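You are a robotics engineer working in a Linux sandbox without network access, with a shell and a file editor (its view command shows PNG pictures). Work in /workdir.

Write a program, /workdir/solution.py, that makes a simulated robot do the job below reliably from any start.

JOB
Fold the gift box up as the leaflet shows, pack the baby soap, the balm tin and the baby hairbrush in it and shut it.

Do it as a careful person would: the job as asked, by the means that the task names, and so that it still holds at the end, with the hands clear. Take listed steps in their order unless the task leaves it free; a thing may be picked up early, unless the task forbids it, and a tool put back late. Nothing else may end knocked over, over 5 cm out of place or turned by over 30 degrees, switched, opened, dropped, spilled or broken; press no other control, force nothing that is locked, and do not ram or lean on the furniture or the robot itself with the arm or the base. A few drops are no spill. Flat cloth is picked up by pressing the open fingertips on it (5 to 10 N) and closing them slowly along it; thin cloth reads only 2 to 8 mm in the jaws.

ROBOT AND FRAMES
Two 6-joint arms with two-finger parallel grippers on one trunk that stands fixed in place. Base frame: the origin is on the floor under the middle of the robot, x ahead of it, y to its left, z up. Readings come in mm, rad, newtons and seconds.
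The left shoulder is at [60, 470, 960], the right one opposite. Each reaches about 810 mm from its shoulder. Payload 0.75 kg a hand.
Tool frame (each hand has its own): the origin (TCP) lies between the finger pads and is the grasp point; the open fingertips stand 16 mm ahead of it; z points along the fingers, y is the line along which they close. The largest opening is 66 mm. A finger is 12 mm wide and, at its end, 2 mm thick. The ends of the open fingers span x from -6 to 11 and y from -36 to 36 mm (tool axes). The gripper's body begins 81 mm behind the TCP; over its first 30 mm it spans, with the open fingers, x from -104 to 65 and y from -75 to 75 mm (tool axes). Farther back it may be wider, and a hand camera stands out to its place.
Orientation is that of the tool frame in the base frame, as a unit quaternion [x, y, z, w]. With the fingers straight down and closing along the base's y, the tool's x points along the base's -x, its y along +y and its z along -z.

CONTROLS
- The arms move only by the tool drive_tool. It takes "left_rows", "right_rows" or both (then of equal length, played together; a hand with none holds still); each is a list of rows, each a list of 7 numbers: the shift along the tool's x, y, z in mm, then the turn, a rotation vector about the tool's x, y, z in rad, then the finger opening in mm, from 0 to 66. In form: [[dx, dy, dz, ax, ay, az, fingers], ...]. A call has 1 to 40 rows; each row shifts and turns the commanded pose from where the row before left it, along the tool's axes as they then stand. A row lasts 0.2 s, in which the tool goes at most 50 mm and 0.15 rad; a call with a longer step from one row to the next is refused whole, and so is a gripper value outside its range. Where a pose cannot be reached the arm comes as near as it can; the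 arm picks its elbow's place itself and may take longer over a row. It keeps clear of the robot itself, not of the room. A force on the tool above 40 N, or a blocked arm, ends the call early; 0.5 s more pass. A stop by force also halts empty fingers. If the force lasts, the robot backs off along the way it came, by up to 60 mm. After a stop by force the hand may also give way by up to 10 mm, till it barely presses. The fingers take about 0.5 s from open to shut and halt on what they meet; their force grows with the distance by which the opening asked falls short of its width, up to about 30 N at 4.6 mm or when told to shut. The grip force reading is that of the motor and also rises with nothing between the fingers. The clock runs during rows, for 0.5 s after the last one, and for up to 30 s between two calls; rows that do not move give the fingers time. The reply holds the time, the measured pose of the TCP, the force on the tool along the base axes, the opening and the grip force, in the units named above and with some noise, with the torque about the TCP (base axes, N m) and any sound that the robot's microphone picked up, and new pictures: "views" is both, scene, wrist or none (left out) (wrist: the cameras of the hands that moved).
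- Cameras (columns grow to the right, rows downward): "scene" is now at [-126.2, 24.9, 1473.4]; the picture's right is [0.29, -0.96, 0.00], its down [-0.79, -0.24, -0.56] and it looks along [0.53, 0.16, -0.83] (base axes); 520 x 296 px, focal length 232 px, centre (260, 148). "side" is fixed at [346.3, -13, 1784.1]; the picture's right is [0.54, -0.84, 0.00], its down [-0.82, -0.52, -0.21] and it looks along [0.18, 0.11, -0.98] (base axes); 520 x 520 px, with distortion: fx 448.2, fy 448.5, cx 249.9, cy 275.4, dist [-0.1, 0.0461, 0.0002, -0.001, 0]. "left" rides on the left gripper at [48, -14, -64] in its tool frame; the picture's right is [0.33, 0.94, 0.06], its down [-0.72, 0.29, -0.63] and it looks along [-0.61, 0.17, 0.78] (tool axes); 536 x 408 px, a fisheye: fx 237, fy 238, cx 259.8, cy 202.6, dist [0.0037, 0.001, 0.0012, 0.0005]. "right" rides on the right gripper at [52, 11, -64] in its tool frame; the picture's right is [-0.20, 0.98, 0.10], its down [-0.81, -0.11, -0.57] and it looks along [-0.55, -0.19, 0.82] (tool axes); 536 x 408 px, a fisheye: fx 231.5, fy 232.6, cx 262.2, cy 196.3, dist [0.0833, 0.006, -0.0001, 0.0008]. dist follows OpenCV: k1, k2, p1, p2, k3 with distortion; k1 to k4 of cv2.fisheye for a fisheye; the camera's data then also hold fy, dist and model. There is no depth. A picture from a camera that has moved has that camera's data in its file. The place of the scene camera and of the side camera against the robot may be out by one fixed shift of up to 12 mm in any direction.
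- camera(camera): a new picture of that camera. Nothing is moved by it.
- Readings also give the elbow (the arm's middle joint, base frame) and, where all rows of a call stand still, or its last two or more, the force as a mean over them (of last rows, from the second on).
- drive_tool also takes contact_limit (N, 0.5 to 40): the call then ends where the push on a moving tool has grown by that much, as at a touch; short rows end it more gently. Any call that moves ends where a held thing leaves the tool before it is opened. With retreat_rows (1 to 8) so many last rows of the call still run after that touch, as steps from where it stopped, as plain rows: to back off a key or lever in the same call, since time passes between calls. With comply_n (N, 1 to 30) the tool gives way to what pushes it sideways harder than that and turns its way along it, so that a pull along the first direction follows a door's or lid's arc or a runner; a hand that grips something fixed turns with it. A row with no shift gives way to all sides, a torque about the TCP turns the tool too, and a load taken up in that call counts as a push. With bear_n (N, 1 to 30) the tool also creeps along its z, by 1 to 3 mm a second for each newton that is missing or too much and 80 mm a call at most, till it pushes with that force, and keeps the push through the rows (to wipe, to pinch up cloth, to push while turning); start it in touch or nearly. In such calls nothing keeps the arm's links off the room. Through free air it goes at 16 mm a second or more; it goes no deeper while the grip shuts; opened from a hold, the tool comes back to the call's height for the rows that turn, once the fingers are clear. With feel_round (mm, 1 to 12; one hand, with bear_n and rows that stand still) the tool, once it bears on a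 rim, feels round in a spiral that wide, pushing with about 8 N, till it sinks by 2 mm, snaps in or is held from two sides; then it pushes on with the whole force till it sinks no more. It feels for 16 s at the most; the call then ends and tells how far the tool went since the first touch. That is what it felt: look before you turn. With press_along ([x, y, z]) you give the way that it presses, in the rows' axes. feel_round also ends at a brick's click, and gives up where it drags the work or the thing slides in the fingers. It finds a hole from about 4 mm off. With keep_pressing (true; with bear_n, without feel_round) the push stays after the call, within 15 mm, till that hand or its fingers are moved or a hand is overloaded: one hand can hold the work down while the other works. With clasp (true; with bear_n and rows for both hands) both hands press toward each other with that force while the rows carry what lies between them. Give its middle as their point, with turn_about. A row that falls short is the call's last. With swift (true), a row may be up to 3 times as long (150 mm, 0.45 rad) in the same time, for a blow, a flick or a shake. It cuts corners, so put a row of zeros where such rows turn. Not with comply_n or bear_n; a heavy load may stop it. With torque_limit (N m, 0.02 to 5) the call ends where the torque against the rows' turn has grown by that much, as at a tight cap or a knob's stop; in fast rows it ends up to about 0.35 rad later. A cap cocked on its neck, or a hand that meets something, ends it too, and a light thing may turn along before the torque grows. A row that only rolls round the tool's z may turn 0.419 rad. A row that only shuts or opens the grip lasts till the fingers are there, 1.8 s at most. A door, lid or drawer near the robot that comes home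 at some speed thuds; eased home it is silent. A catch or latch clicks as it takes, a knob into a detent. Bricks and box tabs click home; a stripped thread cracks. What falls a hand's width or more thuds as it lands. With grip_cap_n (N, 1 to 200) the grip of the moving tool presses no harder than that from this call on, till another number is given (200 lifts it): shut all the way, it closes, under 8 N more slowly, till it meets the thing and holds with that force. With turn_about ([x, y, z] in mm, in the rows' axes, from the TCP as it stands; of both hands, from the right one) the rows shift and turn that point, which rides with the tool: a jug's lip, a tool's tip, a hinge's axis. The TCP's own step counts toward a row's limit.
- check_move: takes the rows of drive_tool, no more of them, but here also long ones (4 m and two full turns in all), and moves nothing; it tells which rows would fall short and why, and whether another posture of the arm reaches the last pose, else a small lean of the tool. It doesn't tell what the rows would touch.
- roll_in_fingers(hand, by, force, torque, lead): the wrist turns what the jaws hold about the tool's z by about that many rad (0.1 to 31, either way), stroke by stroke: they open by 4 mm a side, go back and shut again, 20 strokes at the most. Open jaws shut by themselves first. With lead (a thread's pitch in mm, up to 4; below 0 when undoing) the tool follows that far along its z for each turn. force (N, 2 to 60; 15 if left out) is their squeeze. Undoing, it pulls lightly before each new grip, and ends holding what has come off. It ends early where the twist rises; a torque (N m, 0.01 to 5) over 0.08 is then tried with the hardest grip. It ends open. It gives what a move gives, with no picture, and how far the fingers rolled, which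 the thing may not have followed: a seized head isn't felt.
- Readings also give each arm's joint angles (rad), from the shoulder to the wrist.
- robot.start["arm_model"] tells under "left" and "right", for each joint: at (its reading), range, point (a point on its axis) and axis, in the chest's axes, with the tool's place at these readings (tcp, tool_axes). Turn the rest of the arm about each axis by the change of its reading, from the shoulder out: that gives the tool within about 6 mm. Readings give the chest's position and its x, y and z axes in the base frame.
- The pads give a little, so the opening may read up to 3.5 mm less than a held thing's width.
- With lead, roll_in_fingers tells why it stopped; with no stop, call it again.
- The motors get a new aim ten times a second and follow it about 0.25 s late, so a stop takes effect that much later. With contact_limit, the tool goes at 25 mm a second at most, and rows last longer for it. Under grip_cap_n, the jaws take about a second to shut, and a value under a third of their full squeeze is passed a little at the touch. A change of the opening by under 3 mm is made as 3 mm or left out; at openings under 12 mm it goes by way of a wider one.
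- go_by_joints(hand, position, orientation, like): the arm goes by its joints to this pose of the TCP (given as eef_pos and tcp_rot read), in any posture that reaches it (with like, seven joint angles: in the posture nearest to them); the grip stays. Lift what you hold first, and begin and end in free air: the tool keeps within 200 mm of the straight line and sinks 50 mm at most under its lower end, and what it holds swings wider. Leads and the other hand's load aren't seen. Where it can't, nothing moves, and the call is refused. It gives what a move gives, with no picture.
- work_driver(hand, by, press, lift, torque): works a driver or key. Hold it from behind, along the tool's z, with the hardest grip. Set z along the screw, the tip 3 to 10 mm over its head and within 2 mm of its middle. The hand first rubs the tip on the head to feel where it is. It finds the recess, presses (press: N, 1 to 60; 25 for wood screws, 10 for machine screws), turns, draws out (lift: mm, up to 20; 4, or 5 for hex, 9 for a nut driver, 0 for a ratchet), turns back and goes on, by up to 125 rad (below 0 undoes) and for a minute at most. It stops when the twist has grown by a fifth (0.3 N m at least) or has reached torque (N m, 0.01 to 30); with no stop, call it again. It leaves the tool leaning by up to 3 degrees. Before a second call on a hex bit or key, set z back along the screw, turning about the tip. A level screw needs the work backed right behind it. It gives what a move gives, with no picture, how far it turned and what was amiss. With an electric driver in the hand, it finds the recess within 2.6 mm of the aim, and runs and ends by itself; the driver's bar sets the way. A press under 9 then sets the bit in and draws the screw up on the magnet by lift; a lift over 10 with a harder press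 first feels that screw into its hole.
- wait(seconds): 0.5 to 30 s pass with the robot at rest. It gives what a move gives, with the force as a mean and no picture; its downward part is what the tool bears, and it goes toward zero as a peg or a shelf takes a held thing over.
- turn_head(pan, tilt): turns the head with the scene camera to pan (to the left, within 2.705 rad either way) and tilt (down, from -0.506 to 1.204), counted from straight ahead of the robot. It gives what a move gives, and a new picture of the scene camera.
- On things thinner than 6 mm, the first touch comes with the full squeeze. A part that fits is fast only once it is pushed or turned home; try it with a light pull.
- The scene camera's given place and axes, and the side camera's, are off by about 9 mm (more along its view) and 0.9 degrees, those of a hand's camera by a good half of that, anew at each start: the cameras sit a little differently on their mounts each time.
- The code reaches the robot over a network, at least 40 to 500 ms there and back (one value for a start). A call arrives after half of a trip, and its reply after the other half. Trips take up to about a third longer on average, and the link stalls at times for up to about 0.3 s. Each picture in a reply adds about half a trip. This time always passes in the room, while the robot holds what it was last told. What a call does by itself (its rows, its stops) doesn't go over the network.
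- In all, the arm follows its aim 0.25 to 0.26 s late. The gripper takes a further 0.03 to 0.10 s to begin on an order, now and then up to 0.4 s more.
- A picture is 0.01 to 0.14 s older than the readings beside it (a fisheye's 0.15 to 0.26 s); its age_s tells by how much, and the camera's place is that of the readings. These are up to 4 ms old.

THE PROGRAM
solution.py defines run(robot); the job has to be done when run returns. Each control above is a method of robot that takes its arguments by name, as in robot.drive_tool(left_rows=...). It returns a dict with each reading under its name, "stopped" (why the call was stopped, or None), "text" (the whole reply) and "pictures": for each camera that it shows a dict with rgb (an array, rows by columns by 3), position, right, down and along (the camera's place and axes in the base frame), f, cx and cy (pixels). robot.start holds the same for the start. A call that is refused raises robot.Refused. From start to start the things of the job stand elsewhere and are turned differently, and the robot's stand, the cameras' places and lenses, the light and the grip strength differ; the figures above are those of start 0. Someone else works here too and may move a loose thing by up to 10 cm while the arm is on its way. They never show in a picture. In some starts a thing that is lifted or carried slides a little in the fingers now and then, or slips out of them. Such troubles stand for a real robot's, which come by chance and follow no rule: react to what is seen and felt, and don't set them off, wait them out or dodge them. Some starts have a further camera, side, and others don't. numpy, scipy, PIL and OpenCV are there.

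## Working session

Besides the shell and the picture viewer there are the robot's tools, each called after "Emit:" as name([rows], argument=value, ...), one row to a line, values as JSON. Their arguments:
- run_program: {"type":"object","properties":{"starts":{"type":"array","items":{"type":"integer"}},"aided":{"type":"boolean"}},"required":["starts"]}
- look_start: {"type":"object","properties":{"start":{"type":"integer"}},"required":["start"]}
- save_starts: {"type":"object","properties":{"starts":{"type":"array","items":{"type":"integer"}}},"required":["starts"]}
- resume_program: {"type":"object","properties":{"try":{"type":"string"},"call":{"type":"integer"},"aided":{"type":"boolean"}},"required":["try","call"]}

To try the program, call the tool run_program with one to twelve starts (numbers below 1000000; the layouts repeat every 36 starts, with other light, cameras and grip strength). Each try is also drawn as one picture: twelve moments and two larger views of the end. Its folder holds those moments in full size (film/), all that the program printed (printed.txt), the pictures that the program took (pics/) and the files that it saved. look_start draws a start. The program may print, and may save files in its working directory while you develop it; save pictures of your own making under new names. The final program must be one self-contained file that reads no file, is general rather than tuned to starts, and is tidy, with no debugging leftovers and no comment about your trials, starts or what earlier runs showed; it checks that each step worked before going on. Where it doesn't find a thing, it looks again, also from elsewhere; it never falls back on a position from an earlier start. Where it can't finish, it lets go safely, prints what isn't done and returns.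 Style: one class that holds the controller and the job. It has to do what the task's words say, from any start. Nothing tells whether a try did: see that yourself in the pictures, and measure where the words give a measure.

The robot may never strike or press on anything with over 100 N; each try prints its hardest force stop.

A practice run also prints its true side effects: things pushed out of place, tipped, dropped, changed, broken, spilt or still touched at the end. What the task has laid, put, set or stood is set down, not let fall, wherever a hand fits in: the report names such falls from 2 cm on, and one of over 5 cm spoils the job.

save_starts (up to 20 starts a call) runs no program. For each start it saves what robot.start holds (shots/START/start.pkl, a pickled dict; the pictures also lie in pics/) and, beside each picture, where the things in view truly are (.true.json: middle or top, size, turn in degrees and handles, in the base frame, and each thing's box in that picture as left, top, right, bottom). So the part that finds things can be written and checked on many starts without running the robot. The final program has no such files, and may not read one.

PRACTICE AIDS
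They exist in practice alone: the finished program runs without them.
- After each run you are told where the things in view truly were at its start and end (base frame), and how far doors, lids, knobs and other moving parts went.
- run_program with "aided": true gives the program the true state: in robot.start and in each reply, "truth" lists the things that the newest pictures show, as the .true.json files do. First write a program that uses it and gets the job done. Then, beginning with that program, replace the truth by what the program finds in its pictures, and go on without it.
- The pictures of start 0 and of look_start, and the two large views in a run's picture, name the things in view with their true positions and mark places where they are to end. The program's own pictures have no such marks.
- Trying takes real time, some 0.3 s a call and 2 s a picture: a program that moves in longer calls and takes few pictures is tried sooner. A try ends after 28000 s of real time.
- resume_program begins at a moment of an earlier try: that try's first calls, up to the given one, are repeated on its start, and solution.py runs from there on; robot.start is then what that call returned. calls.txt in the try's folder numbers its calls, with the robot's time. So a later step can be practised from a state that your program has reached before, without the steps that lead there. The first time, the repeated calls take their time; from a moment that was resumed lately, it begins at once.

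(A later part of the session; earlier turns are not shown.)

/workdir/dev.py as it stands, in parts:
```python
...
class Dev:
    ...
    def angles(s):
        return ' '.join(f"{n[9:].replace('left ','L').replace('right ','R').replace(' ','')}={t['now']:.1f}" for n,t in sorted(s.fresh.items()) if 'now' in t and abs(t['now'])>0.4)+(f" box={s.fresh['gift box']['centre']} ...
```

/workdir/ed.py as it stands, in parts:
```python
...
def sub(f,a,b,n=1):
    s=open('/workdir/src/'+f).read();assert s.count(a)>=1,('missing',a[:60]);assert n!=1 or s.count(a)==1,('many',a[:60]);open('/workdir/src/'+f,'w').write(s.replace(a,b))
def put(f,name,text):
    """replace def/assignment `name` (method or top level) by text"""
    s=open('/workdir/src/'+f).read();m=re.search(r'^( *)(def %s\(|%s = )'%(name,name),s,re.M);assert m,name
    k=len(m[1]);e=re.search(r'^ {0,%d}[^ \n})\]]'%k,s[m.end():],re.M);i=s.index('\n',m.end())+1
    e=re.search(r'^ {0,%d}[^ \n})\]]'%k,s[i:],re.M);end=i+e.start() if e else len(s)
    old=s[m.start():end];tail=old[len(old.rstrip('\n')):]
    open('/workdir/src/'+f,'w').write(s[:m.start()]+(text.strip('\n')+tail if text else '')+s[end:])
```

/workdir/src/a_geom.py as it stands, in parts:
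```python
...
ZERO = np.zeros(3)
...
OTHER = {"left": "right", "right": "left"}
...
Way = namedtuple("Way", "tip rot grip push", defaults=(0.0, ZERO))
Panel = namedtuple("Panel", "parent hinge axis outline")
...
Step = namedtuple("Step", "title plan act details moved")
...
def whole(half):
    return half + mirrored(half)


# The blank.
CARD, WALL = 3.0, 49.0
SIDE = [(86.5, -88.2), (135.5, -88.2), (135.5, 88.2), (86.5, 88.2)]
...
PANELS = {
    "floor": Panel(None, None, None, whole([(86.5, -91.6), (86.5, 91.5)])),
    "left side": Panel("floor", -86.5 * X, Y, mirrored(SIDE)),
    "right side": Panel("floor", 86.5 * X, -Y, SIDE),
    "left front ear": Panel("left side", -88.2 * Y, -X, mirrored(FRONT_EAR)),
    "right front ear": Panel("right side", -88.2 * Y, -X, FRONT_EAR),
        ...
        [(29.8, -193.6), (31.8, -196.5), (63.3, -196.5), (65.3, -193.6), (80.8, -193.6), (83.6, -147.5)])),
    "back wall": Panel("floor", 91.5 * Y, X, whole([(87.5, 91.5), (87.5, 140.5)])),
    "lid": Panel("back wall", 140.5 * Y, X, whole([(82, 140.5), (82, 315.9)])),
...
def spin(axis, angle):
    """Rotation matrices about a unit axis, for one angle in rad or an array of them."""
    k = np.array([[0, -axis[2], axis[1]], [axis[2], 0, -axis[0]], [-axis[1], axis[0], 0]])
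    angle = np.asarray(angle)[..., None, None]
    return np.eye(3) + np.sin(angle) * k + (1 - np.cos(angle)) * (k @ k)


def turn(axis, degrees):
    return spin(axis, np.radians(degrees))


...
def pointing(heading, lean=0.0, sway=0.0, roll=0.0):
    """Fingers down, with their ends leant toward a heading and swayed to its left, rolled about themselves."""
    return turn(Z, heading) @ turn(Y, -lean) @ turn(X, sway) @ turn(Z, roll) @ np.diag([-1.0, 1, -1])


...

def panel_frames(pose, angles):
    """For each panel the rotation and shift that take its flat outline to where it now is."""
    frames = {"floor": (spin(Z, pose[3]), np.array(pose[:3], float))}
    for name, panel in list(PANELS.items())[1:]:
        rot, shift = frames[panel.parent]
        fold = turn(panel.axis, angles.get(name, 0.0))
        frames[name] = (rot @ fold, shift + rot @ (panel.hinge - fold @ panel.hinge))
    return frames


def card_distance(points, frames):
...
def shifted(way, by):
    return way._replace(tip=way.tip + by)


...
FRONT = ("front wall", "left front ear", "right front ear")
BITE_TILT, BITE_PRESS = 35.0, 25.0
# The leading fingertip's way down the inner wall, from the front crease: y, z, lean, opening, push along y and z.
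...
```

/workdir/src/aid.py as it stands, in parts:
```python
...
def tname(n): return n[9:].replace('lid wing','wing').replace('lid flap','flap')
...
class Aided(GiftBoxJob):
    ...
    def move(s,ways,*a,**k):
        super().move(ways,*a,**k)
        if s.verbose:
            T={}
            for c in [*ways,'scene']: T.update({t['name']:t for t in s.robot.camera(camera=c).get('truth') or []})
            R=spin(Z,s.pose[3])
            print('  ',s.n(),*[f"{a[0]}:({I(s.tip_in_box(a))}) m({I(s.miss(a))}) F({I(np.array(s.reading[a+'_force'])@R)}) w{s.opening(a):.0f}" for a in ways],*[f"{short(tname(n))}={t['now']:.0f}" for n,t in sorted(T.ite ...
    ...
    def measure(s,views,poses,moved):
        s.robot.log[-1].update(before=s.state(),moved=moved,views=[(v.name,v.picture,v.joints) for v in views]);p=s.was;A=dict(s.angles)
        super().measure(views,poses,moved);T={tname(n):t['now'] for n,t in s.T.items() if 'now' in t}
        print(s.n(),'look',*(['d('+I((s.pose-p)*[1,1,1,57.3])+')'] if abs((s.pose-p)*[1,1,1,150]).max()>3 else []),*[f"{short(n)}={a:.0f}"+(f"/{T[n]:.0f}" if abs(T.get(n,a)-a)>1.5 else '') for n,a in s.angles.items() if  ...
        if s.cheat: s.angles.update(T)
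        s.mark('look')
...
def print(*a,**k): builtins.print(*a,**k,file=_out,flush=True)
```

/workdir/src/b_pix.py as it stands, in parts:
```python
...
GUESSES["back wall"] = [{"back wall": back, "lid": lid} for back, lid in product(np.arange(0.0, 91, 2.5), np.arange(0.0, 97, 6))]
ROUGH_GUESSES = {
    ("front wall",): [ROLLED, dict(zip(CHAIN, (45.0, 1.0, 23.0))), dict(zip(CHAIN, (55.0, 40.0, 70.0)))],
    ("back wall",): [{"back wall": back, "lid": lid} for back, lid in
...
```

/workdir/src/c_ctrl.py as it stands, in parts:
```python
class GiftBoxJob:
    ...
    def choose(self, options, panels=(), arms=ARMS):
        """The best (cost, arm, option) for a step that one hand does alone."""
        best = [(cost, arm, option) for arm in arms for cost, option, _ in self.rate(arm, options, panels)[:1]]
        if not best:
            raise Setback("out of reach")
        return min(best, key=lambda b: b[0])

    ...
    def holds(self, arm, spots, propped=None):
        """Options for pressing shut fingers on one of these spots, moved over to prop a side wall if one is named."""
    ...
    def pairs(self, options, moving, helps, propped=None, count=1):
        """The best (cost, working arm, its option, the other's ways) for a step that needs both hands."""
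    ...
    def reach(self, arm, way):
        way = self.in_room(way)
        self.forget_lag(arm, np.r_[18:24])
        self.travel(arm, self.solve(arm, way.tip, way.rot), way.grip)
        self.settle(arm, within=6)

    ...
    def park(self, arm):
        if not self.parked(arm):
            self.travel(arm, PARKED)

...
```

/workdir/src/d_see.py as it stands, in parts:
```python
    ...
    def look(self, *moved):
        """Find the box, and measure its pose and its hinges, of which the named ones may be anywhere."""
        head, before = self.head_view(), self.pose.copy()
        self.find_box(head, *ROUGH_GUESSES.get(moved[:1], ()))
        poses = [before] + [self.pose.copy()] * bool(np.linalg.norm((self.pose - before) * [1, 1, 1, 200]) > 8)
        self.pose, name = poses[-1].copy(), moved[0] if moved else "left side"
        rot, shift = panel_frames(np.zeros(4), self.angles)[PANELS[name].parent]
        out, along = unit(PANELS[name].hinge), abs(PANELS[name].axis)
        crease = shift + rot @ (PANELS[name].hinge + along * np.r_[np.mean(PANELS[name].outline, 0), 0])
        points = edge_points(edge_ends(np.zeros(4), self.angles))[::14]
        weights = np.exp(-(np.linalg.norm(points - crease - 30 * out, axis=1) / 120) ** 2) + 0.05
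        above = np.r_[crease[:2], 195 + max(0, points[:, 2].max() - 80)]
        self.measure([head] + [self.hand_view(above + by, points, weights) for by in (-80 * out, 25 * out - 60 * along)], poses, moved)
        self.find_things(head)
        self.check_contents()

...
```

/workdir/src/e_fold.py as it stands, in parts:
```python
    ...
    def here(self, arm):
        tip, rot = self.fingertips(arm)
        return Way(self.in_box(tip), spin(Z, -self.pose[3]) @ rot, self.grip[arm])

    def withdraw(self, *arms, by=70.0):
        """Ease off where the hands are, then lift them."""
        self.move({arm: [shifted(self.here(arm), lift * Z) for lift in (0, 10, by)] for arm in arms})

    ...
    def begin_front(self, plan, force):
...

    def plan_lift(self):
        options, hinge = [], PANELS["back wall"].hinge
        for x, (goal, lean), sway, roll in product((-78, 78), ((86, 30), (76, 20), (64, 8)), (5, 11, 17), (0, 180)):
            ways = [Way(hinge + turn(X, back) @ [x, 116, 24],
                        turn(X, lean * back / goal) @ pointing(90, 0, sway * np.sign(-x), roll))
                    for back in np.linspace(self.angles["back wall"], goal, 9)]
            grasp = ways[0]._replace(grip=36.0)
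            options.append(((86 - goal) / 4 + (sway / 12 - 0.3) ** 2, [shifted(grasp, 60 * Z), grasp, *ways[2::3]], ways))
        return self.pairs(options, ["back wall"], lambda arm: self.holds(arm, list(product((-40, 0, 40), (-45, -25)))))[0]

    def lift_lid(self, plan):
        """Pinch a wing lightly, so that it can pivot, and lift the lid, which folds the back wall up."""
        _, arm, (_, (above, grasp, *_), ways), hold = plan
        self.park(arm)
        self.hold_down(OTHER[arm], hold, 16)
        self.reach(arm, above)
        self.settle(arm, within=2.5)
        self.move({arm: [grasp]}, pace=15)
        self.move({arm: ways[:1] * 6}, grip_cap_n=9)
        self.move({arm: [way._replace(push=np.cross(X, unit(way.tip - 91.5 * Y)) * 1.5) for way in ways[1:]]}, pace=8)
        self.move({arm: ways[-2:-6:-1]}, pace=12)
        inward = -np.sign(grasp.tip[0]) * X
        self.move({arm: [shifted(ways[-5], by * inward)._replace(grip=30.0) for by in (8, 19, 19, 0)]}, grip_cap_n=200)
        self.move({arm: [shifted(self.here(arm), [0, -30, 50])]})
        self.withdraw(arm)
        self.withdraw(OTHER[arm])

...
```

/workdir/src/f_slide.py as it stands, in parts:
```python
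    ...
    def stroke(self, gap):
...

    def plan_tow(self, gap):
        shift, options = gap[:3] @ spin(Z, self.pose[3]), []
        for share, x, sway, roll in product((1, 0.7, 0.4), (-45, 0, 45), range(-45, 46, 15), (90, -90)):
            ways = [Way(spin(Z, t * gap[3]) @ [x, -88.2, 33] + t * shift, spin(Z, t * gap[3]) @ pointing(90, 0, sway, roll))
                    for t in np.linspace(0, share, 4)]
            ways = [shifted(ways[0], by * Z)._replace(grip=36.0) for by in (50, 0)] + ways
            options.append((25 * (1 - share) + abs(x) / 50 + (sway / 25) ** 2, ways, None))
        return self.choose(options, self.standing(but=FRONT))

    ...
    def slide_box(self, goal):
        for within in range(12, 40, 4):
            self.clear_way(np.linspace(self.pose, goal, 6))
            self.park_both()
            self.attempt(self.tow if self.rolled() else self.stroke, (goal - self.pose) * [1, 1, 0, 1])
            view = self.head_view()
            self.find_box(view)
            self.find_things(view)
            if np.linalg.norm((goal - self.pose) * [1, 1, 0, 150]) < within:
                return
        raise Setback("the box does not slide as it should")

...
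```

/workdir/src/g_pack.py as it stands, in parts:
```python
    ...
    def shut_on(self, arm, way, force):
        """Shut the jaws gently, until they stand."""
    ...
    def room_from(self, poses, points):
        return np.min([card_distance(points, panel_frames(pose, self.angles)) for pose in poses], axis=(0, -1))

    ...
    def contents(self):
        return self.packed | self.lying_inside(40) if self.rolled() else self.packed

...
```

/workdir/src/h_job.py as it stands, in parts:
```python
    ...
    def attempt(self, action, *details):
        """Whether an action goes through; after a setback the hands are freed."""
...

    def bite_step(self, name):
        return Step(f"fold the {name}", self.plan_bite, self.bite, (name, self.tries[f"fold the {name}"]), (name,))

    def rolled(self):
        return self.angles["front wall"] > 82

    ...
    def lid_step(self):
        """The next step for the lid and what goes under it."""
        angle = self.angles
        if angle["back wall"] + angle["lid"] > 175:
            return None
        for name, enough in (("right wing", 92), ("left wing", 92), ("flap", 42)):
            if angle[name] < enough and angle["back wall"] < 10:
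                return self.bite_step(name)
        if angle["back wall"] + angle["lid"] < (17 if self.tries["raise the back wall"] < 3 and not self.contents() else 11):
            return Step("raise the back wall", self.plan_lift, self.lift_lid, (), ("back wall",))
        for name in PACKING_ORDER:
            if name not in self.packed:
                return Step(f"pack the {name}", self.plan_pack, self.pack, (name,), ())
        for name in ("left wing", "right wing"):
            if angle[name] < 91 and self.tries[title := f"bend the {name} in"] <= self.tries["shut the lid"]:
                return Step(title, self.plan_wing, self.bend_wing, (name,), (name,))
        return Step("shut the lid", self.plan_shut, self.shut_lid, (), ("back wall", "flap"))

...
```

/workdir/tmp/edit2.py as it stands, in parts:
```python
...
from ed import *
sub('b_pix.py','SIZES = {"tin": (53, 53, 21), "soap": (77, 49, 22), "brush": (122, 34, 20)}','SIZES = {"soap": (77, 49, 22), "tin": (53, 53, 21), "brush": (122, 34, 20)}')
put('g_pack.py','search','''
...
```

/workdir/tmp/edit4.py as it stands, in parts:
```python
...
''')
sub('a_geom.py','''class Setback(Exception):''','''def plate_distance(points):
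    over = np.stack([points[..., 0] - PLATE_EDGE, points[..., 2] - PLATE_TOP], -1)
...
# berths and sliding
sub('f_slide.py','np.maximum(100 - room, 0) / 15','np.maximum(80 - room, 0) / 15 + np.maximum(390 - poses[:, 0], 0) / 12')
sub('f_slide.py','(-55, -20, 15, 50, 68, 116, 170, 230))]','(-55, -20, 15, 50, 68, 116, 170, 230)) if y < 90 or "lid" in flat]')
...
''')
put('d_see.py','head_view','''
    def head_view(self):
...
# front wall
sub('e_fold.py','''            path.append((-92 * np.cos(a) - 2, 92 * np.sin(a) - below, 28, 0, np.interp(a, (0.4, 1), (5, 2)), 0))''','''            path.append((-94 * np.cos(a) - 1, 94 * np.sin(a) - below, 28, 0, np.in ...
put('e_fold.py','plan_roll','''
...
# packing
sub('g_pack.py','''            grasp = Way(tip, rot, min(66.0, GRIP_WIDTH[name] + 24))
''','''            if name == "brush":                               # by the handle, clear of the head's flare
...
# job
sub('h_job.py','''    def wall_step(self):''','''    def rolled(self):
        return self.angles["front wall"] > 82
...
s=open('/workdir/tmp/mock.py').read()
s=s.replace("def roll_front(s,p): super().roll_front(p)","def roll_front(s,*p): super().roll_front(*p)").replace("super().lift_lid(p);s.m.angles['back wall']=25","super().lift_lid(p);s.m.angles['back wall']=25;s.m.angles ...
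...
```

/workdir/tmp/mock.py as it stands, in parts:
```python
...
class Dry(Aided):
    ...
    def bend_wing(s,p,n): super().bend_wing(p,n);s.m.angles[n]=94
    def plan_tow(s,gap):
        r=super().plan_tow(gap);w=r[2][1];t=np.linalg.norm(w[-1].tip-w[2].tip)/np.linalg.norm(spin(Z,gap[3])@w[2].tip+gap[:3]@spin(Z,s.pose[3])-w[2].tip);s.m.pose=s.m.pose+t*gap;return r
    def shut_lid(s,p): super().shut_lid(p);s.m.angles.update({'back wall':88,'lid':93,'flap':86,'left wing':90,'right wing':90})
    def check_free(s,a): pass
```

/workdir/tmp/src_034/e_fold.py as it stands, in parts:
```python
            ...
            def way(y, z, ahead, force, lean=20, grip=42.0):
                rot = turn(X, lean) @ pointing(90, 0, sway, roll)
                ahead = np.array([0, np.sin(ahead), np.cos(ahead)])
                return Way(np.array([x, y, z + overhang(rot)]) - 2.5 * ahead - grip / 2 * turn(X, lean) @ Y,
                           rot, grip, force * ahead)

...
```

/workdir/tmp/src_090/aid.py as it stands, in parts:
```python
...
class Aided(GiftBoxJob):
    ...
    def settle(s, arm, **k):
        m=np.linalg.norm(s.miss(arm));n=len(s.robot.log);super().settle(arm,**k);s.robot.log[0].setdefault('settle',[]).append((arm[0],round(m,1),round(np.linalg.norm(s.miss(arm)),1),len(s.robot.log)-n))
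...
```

```bash
cd /workdir && export OMP_NUM_THREADS=1 && cp -r src src_lift_baseline && python - <<'E'
from ed import *
sub('a_geom.py','''    "floor": Panel(None, None, None, whole(''','''    "floor": Panel(None, 91.5 * Y, -X, whole(''')
sub('a_geom.py','''"back wall": Panel("floor", 91.5 * Y''','''"back wall": Panel(None, 91.5 * Y''')
sub('a_geom.py','# The blank.\n','# The blank. Floor and back wall both turn about the crease between them, which stays on the table.\n')
put('a_geom.py','panel_frames','''
def panel_frames(pose, angles):
    """For each panel the rotation and shift that take its flat outline to where it now is."""
    frames, table = {}, (spin(Z, pose[3]), np.array(pose[:3], float))
    for name, panel in PANELS.items():
        rot, shift = frames.get(panel.parent, table)
        fold = turn(panel.axis, angles.get(name, 0.0))
        frames[name] = (rot @ fold, shift + rot @ (panel.hinge - fold @ panel.hinge))
    return frames
''')
sub('a_geom.py','BITE_TILT, BITE_PRESS =','''# Where the finished walls can be pinched: x, y, the heading of the jaws, and how far the hand may sway.
WALL_GRASPS = [(x, -88.2, 90, 40) for x in (-30, 0, 30)] + [(x, y, 0, 30) for x in (-86.5, 86.5) for y in (-25, 10)]
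BITE_TILT, BITE_PRESS =''')
sub('b_pix.py','ROUGH_GUESSES = {\n','''GUESSES["floor"] = [{"floor": angle * up, "back wall": angle * (1 - up)} for angle, up in product(np.arange(0.0, 56, 1.5), (0, 1))]
ROUGH_GUESSES = {
    **{(name,): [{"floor": 34.0, "back wall": 0.0}] + [{"floor": 0.0, "back wall": back} for back in (15.0, 32.0)]
       for name in ("floor", "left wing", "right wing", "flap")},
''')
sub('d_see.py','''        rot, shift = panel_frames(np.zeros(4), self.angles)[PANELS[name].parent]
''','''        rot, shift = panel_frames(np.zeros(4), self.angles)[name]
''')
put('e_fold.py','plan_lift','''
    def plan_tip(self):
        sweep, options = np.r_[np.linspace(self.angles["floor"] + self.angles["back wall"], 92, 12), np.linspace(82, 38, 7)], []
        forces = np.r_[np.full(13, 10), 9, 8, 7, 6, 5, 3]
        frames = [panel_frames(np.zeros(4), {"floor": angle})["floor"] for angle in sweep]
        for lean, sway, roll in product((25, 38, 50), range(-36, 37, 12), (90, -90, 180)):
            ways = []
            for angle, force, (axes, shift) in zip(sweep, forces, frames):
                rot = turn(X, np.interp(angle, (0, 90), (33, lean))) @ pointing(90, 0, sway, roll)
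                tip = shift + axes @ [0, -93.1 - abs(axes[:, 1] @ rot[:, :2]) @ [4.85, 1.56], 17]
                ways.append(Way(tip, rot, 0.0, axes @ [0, force, force / 10]))
            start, end = (Way(ways[k].tip - by * frames[k][0][:, 1], ways[k].rot) for k, by in ((0, 9), (-1, 15)))
            ways = [shifted(start, [0, -20, 60]), start, *ways, end]
            options.append(((sway / 25) ** 2 + abs(lean - 38) / 15 + (roll == 180), ways[:2] + ways[4::3], ways))
        angles, self.angles = self.angles, self.angles | {"floor": 90, "back wall": 0}
        try:
            return self.pairs(options, ["floor"], lambda arm: [(cost, [shifted(down, -50 * down.rot[:, 2]), down], None)
                                                               for cost, (_, down), _ in self.holds(arm, [(0, 128)])])[0]
        finally:
            self.angles = angles
''')
put('e_fold.py','lift_lid','''
    def tip_tray(self, plan):
        """Fold the back crease by tipping the tray onto its held back wall. It stays half up, with the lid still flat."""
        arm, ways = self.begin_front(plan, 18)
        self.move({arm: [ways[0]._replace(push=ZERO), ways[0]]}, pace=4)
        for part in (ways[1:3], ways[3:7], ways[7:12], ways[12:-1]):
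            self.move({arm: part}, pace=8)
            self.check_free(arm)
        self.move({arm: ways[-1:]}, pace=2)
        self.withdraw(arm, by=40)
        self.withdraw(OTHER[arm])
''')
put('f_slide.py','plan_tow','''
    def plan_tow(self, gap, sink):
        """A hand that takes the tray by a wall through a step of its pose, and down by an angle."""
        shift, options = np.r_[gap[:3] @ spin(Z, self.pose[3]), gap[3]], []
        for share in (1,) if sink else (1, 0.7, 0.4):
            frames = [panel_frames(t * shift, {"floor": self.angles["floor"] - t * sink})["floor"] for t in np.linspace(0, share, 5)]
            for (x, y, heading, most), sway, roll in product(WALL_GRASPS, np.linspace(-1, 1, 7), (90, -90)):
                ways = [Way(at + axes @ [x, y, 33], axes @ pointing(heading, 0, sway * most, roll)) for axes, at in frames]
                ends = [[shifted(ways[k], by * frames[k][0][:, 2])._replace(grip=32.0) for by in (0, 45)] for k in (0, -1)]
                cost = 25 * (1 - share) + abs(x) / 30 + 8 * (1 + ways[2].rot[2, 2])
                options.append((cost, ends[0][::-1] + ways + ends[1], None))
        return self.choose(options)
''')
put('f_slide.py','tow','''
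    def tow(self, plan, *_):
        """Take a finished wall between the fingers, and the box along."""
        _, arm, (_, (above, around, *ways, _, away), _) = plan
        self.park(OTHER[arm])
        self.reach(arm, above)
        self.settle(arm, within=2.5)
        self.move({arm: [around]}, pace=15)
        self.shut_on(arm, around, 12)
        self.move({arm: [way._replace(push=-2 * Z) for way in ways]}, pace=8)
        self.move({arm: [self.here(arm)._replace(grip=away.grip)] * 3 + [away]}, pace=15, grip_cap_n=200)

    def shove(self, gap):
        if self.rolled():
            self.tow(self.plan_tow(gap, 0))
        else:
            self.stroke(gap)
''')
sub('f_slide.py',"self.attempt(self.tow if self.rolled() else self.stroke, ","self.attempt(self.shove, ")
sub('g_pack.py',"panel_frames(pose, self.angles)) for pose in poses]",'panel_frames(pose, self.angles | {"floor": 0})) for pose in poses]')
sub('h_job.py','''    def bite_step(self, name):
        return Step(f"fold the {name}", self.plan_bite, self.bite, (name, self.tries[f"fold the {name}"]), (name,))''','''    def bite_step(self, name, *moved):
        return Step(title := f"fold the {name}", self.plan_bite, self.bite, (name, self.tries[title]), (name, *moved))''')
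sub('h_job.py','''            if angle[name] < enough and angle["back wall"] < 10:
                return self.bite_step(name)
        if angle["back wall"] + angle["lid"] < (17 if self.tries["raise the back wall"] < 3 and not self.contents() else 11):
            return Step("raise the back wall", self.plan_lift, self.lift_lid, (), ("back wall",))
''','''            if angle[name] < enough and not self.tries["set the tray down"]:
                if angle["floor"] < 10:
                    return Step("fold the back wall", self.plan_tip, self.tip_tray, (), ("floor",))
                return self.bite_step(name, "floor")
        if angle["floor"] >= 10:
            return Step("set the tray down", self.plan_tow, self.tow, (np.zeros(4), angle["floor"]), ("floor",))
''')
sub('aid.py','''    def plan_tow(s,gap):
        r=super().plan_tow(gap);print(''','''    def plan_tow(s,gap,sink):
        r=super().plan_tow(gap,sink);sink or print(''')
sub('aid.py','''T={tname(n):t['now'] for n,t in s.T.items() if 'now' in t}
''','''T={tname(n):t['now'] for n,t in s.T.items() if 'now' in t}
        if s.angles['floor']>5 and 'back wall' in T: T['floor']=T.pop('back wall')
''')
E
grep -n "ROUGH_GUESSES" src/*.py; sed -n '/^class Dry/,$p' tmp/mock.py; cat xr.py
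```

```text
src/b_pix.py:174:ROUGH_GUESSES = {
src/d_see.py:271:        self.find_box(head, *ROUGH_GUESSES.get(moved[:1], ()))
class Dry(Aided):
    cheat=False
    def __init__(s,m): super().__init__(m);Dry.m=m
    def mark(s,tag): pass
    def state(s): return None
    def snap(s,n):
        v=super().snap(n);s.robot.log[-1]=dict(r={});return v
    def find_table(s,v): s.table=s.m.table
    def find_leaflet(s,v): s.leaflet=s.m.leaflet
    def plan_slide(s,gap):
        r=super().plan_slide(gap);w=list(r.values());a,b=[np.array([s.in_room(x[k]).tip for x in w]) for k in(1,-1)]
        d=np.radians(bearing(b[1]-b[0])-bearing(a[1]-a[0])) if len(w)>1 else 0
        s.m.pose=np.r_[b.mean(0)+spin(Z,d)@(s.m.pose[:3]-a.mean(0)),s.m.pose[3]+d];return r
    def bite(s,p,n,t):
        super().bite(p,n,t);A=s.m.angles;A[n]=min(A[n]+32,dict(s=88,w=96,f=50)[n.split()[-1][0]])
    def fold_side(s,p,n,o): super().fold_side(p,n,o);s.m.angles.update({n:92,**dict.fromkeys(EARS[n],-40)})
    def fold_ear(s,p,n,o): super().fold_ear(p,n,o);s.m.angles[n]=90;s.m.angles[PANELS[n].parent]=81
    def true_side(s,p,n): super().true_side(p,n);s.m.angles[n]=91
    def raise_front(s,p): super().raise_front(p);s.m.angles['front wall']=50
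    def roll_front(s,*p): super().roll_front(*p);s.m.angles.update({'front wall':90,'wall top':78,'inner wall':101})
    def press_crest(s,*a): s.m.sound='heard: click, click';super().press_crest(*a);s.m.sound='';s.m.angles.update({'front wall':89,'wall top':90,'inner wall':89})
    def lift_lid(s,p): super().lift_lid(p);s.m.angles['back wall']=25;s.m.angles['left wing']=85
    def bend_wing(s,p,n): super().bend_wing(p,n);s.m.angles[n]=94
    def plan_tow(s,gap):
        r=super().plan_tow(gap);w=r[2][1];t=np.linalg.norm(w[-1].tip-w[2].tip)/np.linalg.norm(spin(Z,gap[3])@w[2].tip+gap[:3]@spin(Z,s.pose[3])-w[2].tip);s.m.pose=s.m.pose+t*gap;return r
    def shut_lid(s,p): super().shut_lid(p);s.m.angles.update({'back wall':88,'lid':93,'flap':86,'left wing':90,'right wing':90})
    def check_free(s,a): pass
def run(robot):
    j=None
    for run_,call in RESUMES:
        L=pickle.load(open(f'/workdir/runs/{run_}/log.pkl','rb'));t=[e['r'] for e in L[:call+1] if 'left_eef_pos' in e['r']][-1];del L
        if all(np.abs(np.subtract(t[a+'_eef_pos'],robot.start[a+'_eef_pos'])).max()<3 for a in ARMS): j=Aided(robot,(run_,call));break
    try: body(j,run_,call)
    except Exception:
        import traceback;print(traceback.format_exc()[-300:])
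    j.save()
```

```bash
cd /workdir && ls && wc -c src/*.py && cat mk2.sh x.py
```

```text
cal.py
dev.py
dev2.py
dry.py
e1.py
e10.py
e11.py
e12.py
e2.py
e3.py
e4.py
e5.py
e6.py
e7.py
e8.py
e9.py
ed.py
fl.sh
kin.py
lib0.py
mk.sh
mk2.sh
out.txt
pics
pr.sh
runs
sh1.sh
shots
show.py
solution.py
src
src_lift_baseline
start0
tmp
vis.py
x.py
x0.py
x2.py
xr.py
 13705 src/a_geom.py
  5795 src/aid.py
 14605 src/b_pix.py
 16685 src/c_ctrl.py
 18711 src/d_see.py
 21046 src/e_fold.py
  6944 src/f_slide.py
 12433 src/g_pack.py
  6513 src/h_job.py
116437 total
cat src/[a-h]_*.py src/aid.py $1 > solution.py
def run(robot):
    j=Aided(robot)
    try:
        j.work()
    except Exception:
        import traceback;print(traceback.format_exc()[-600:])
    j.save()
```

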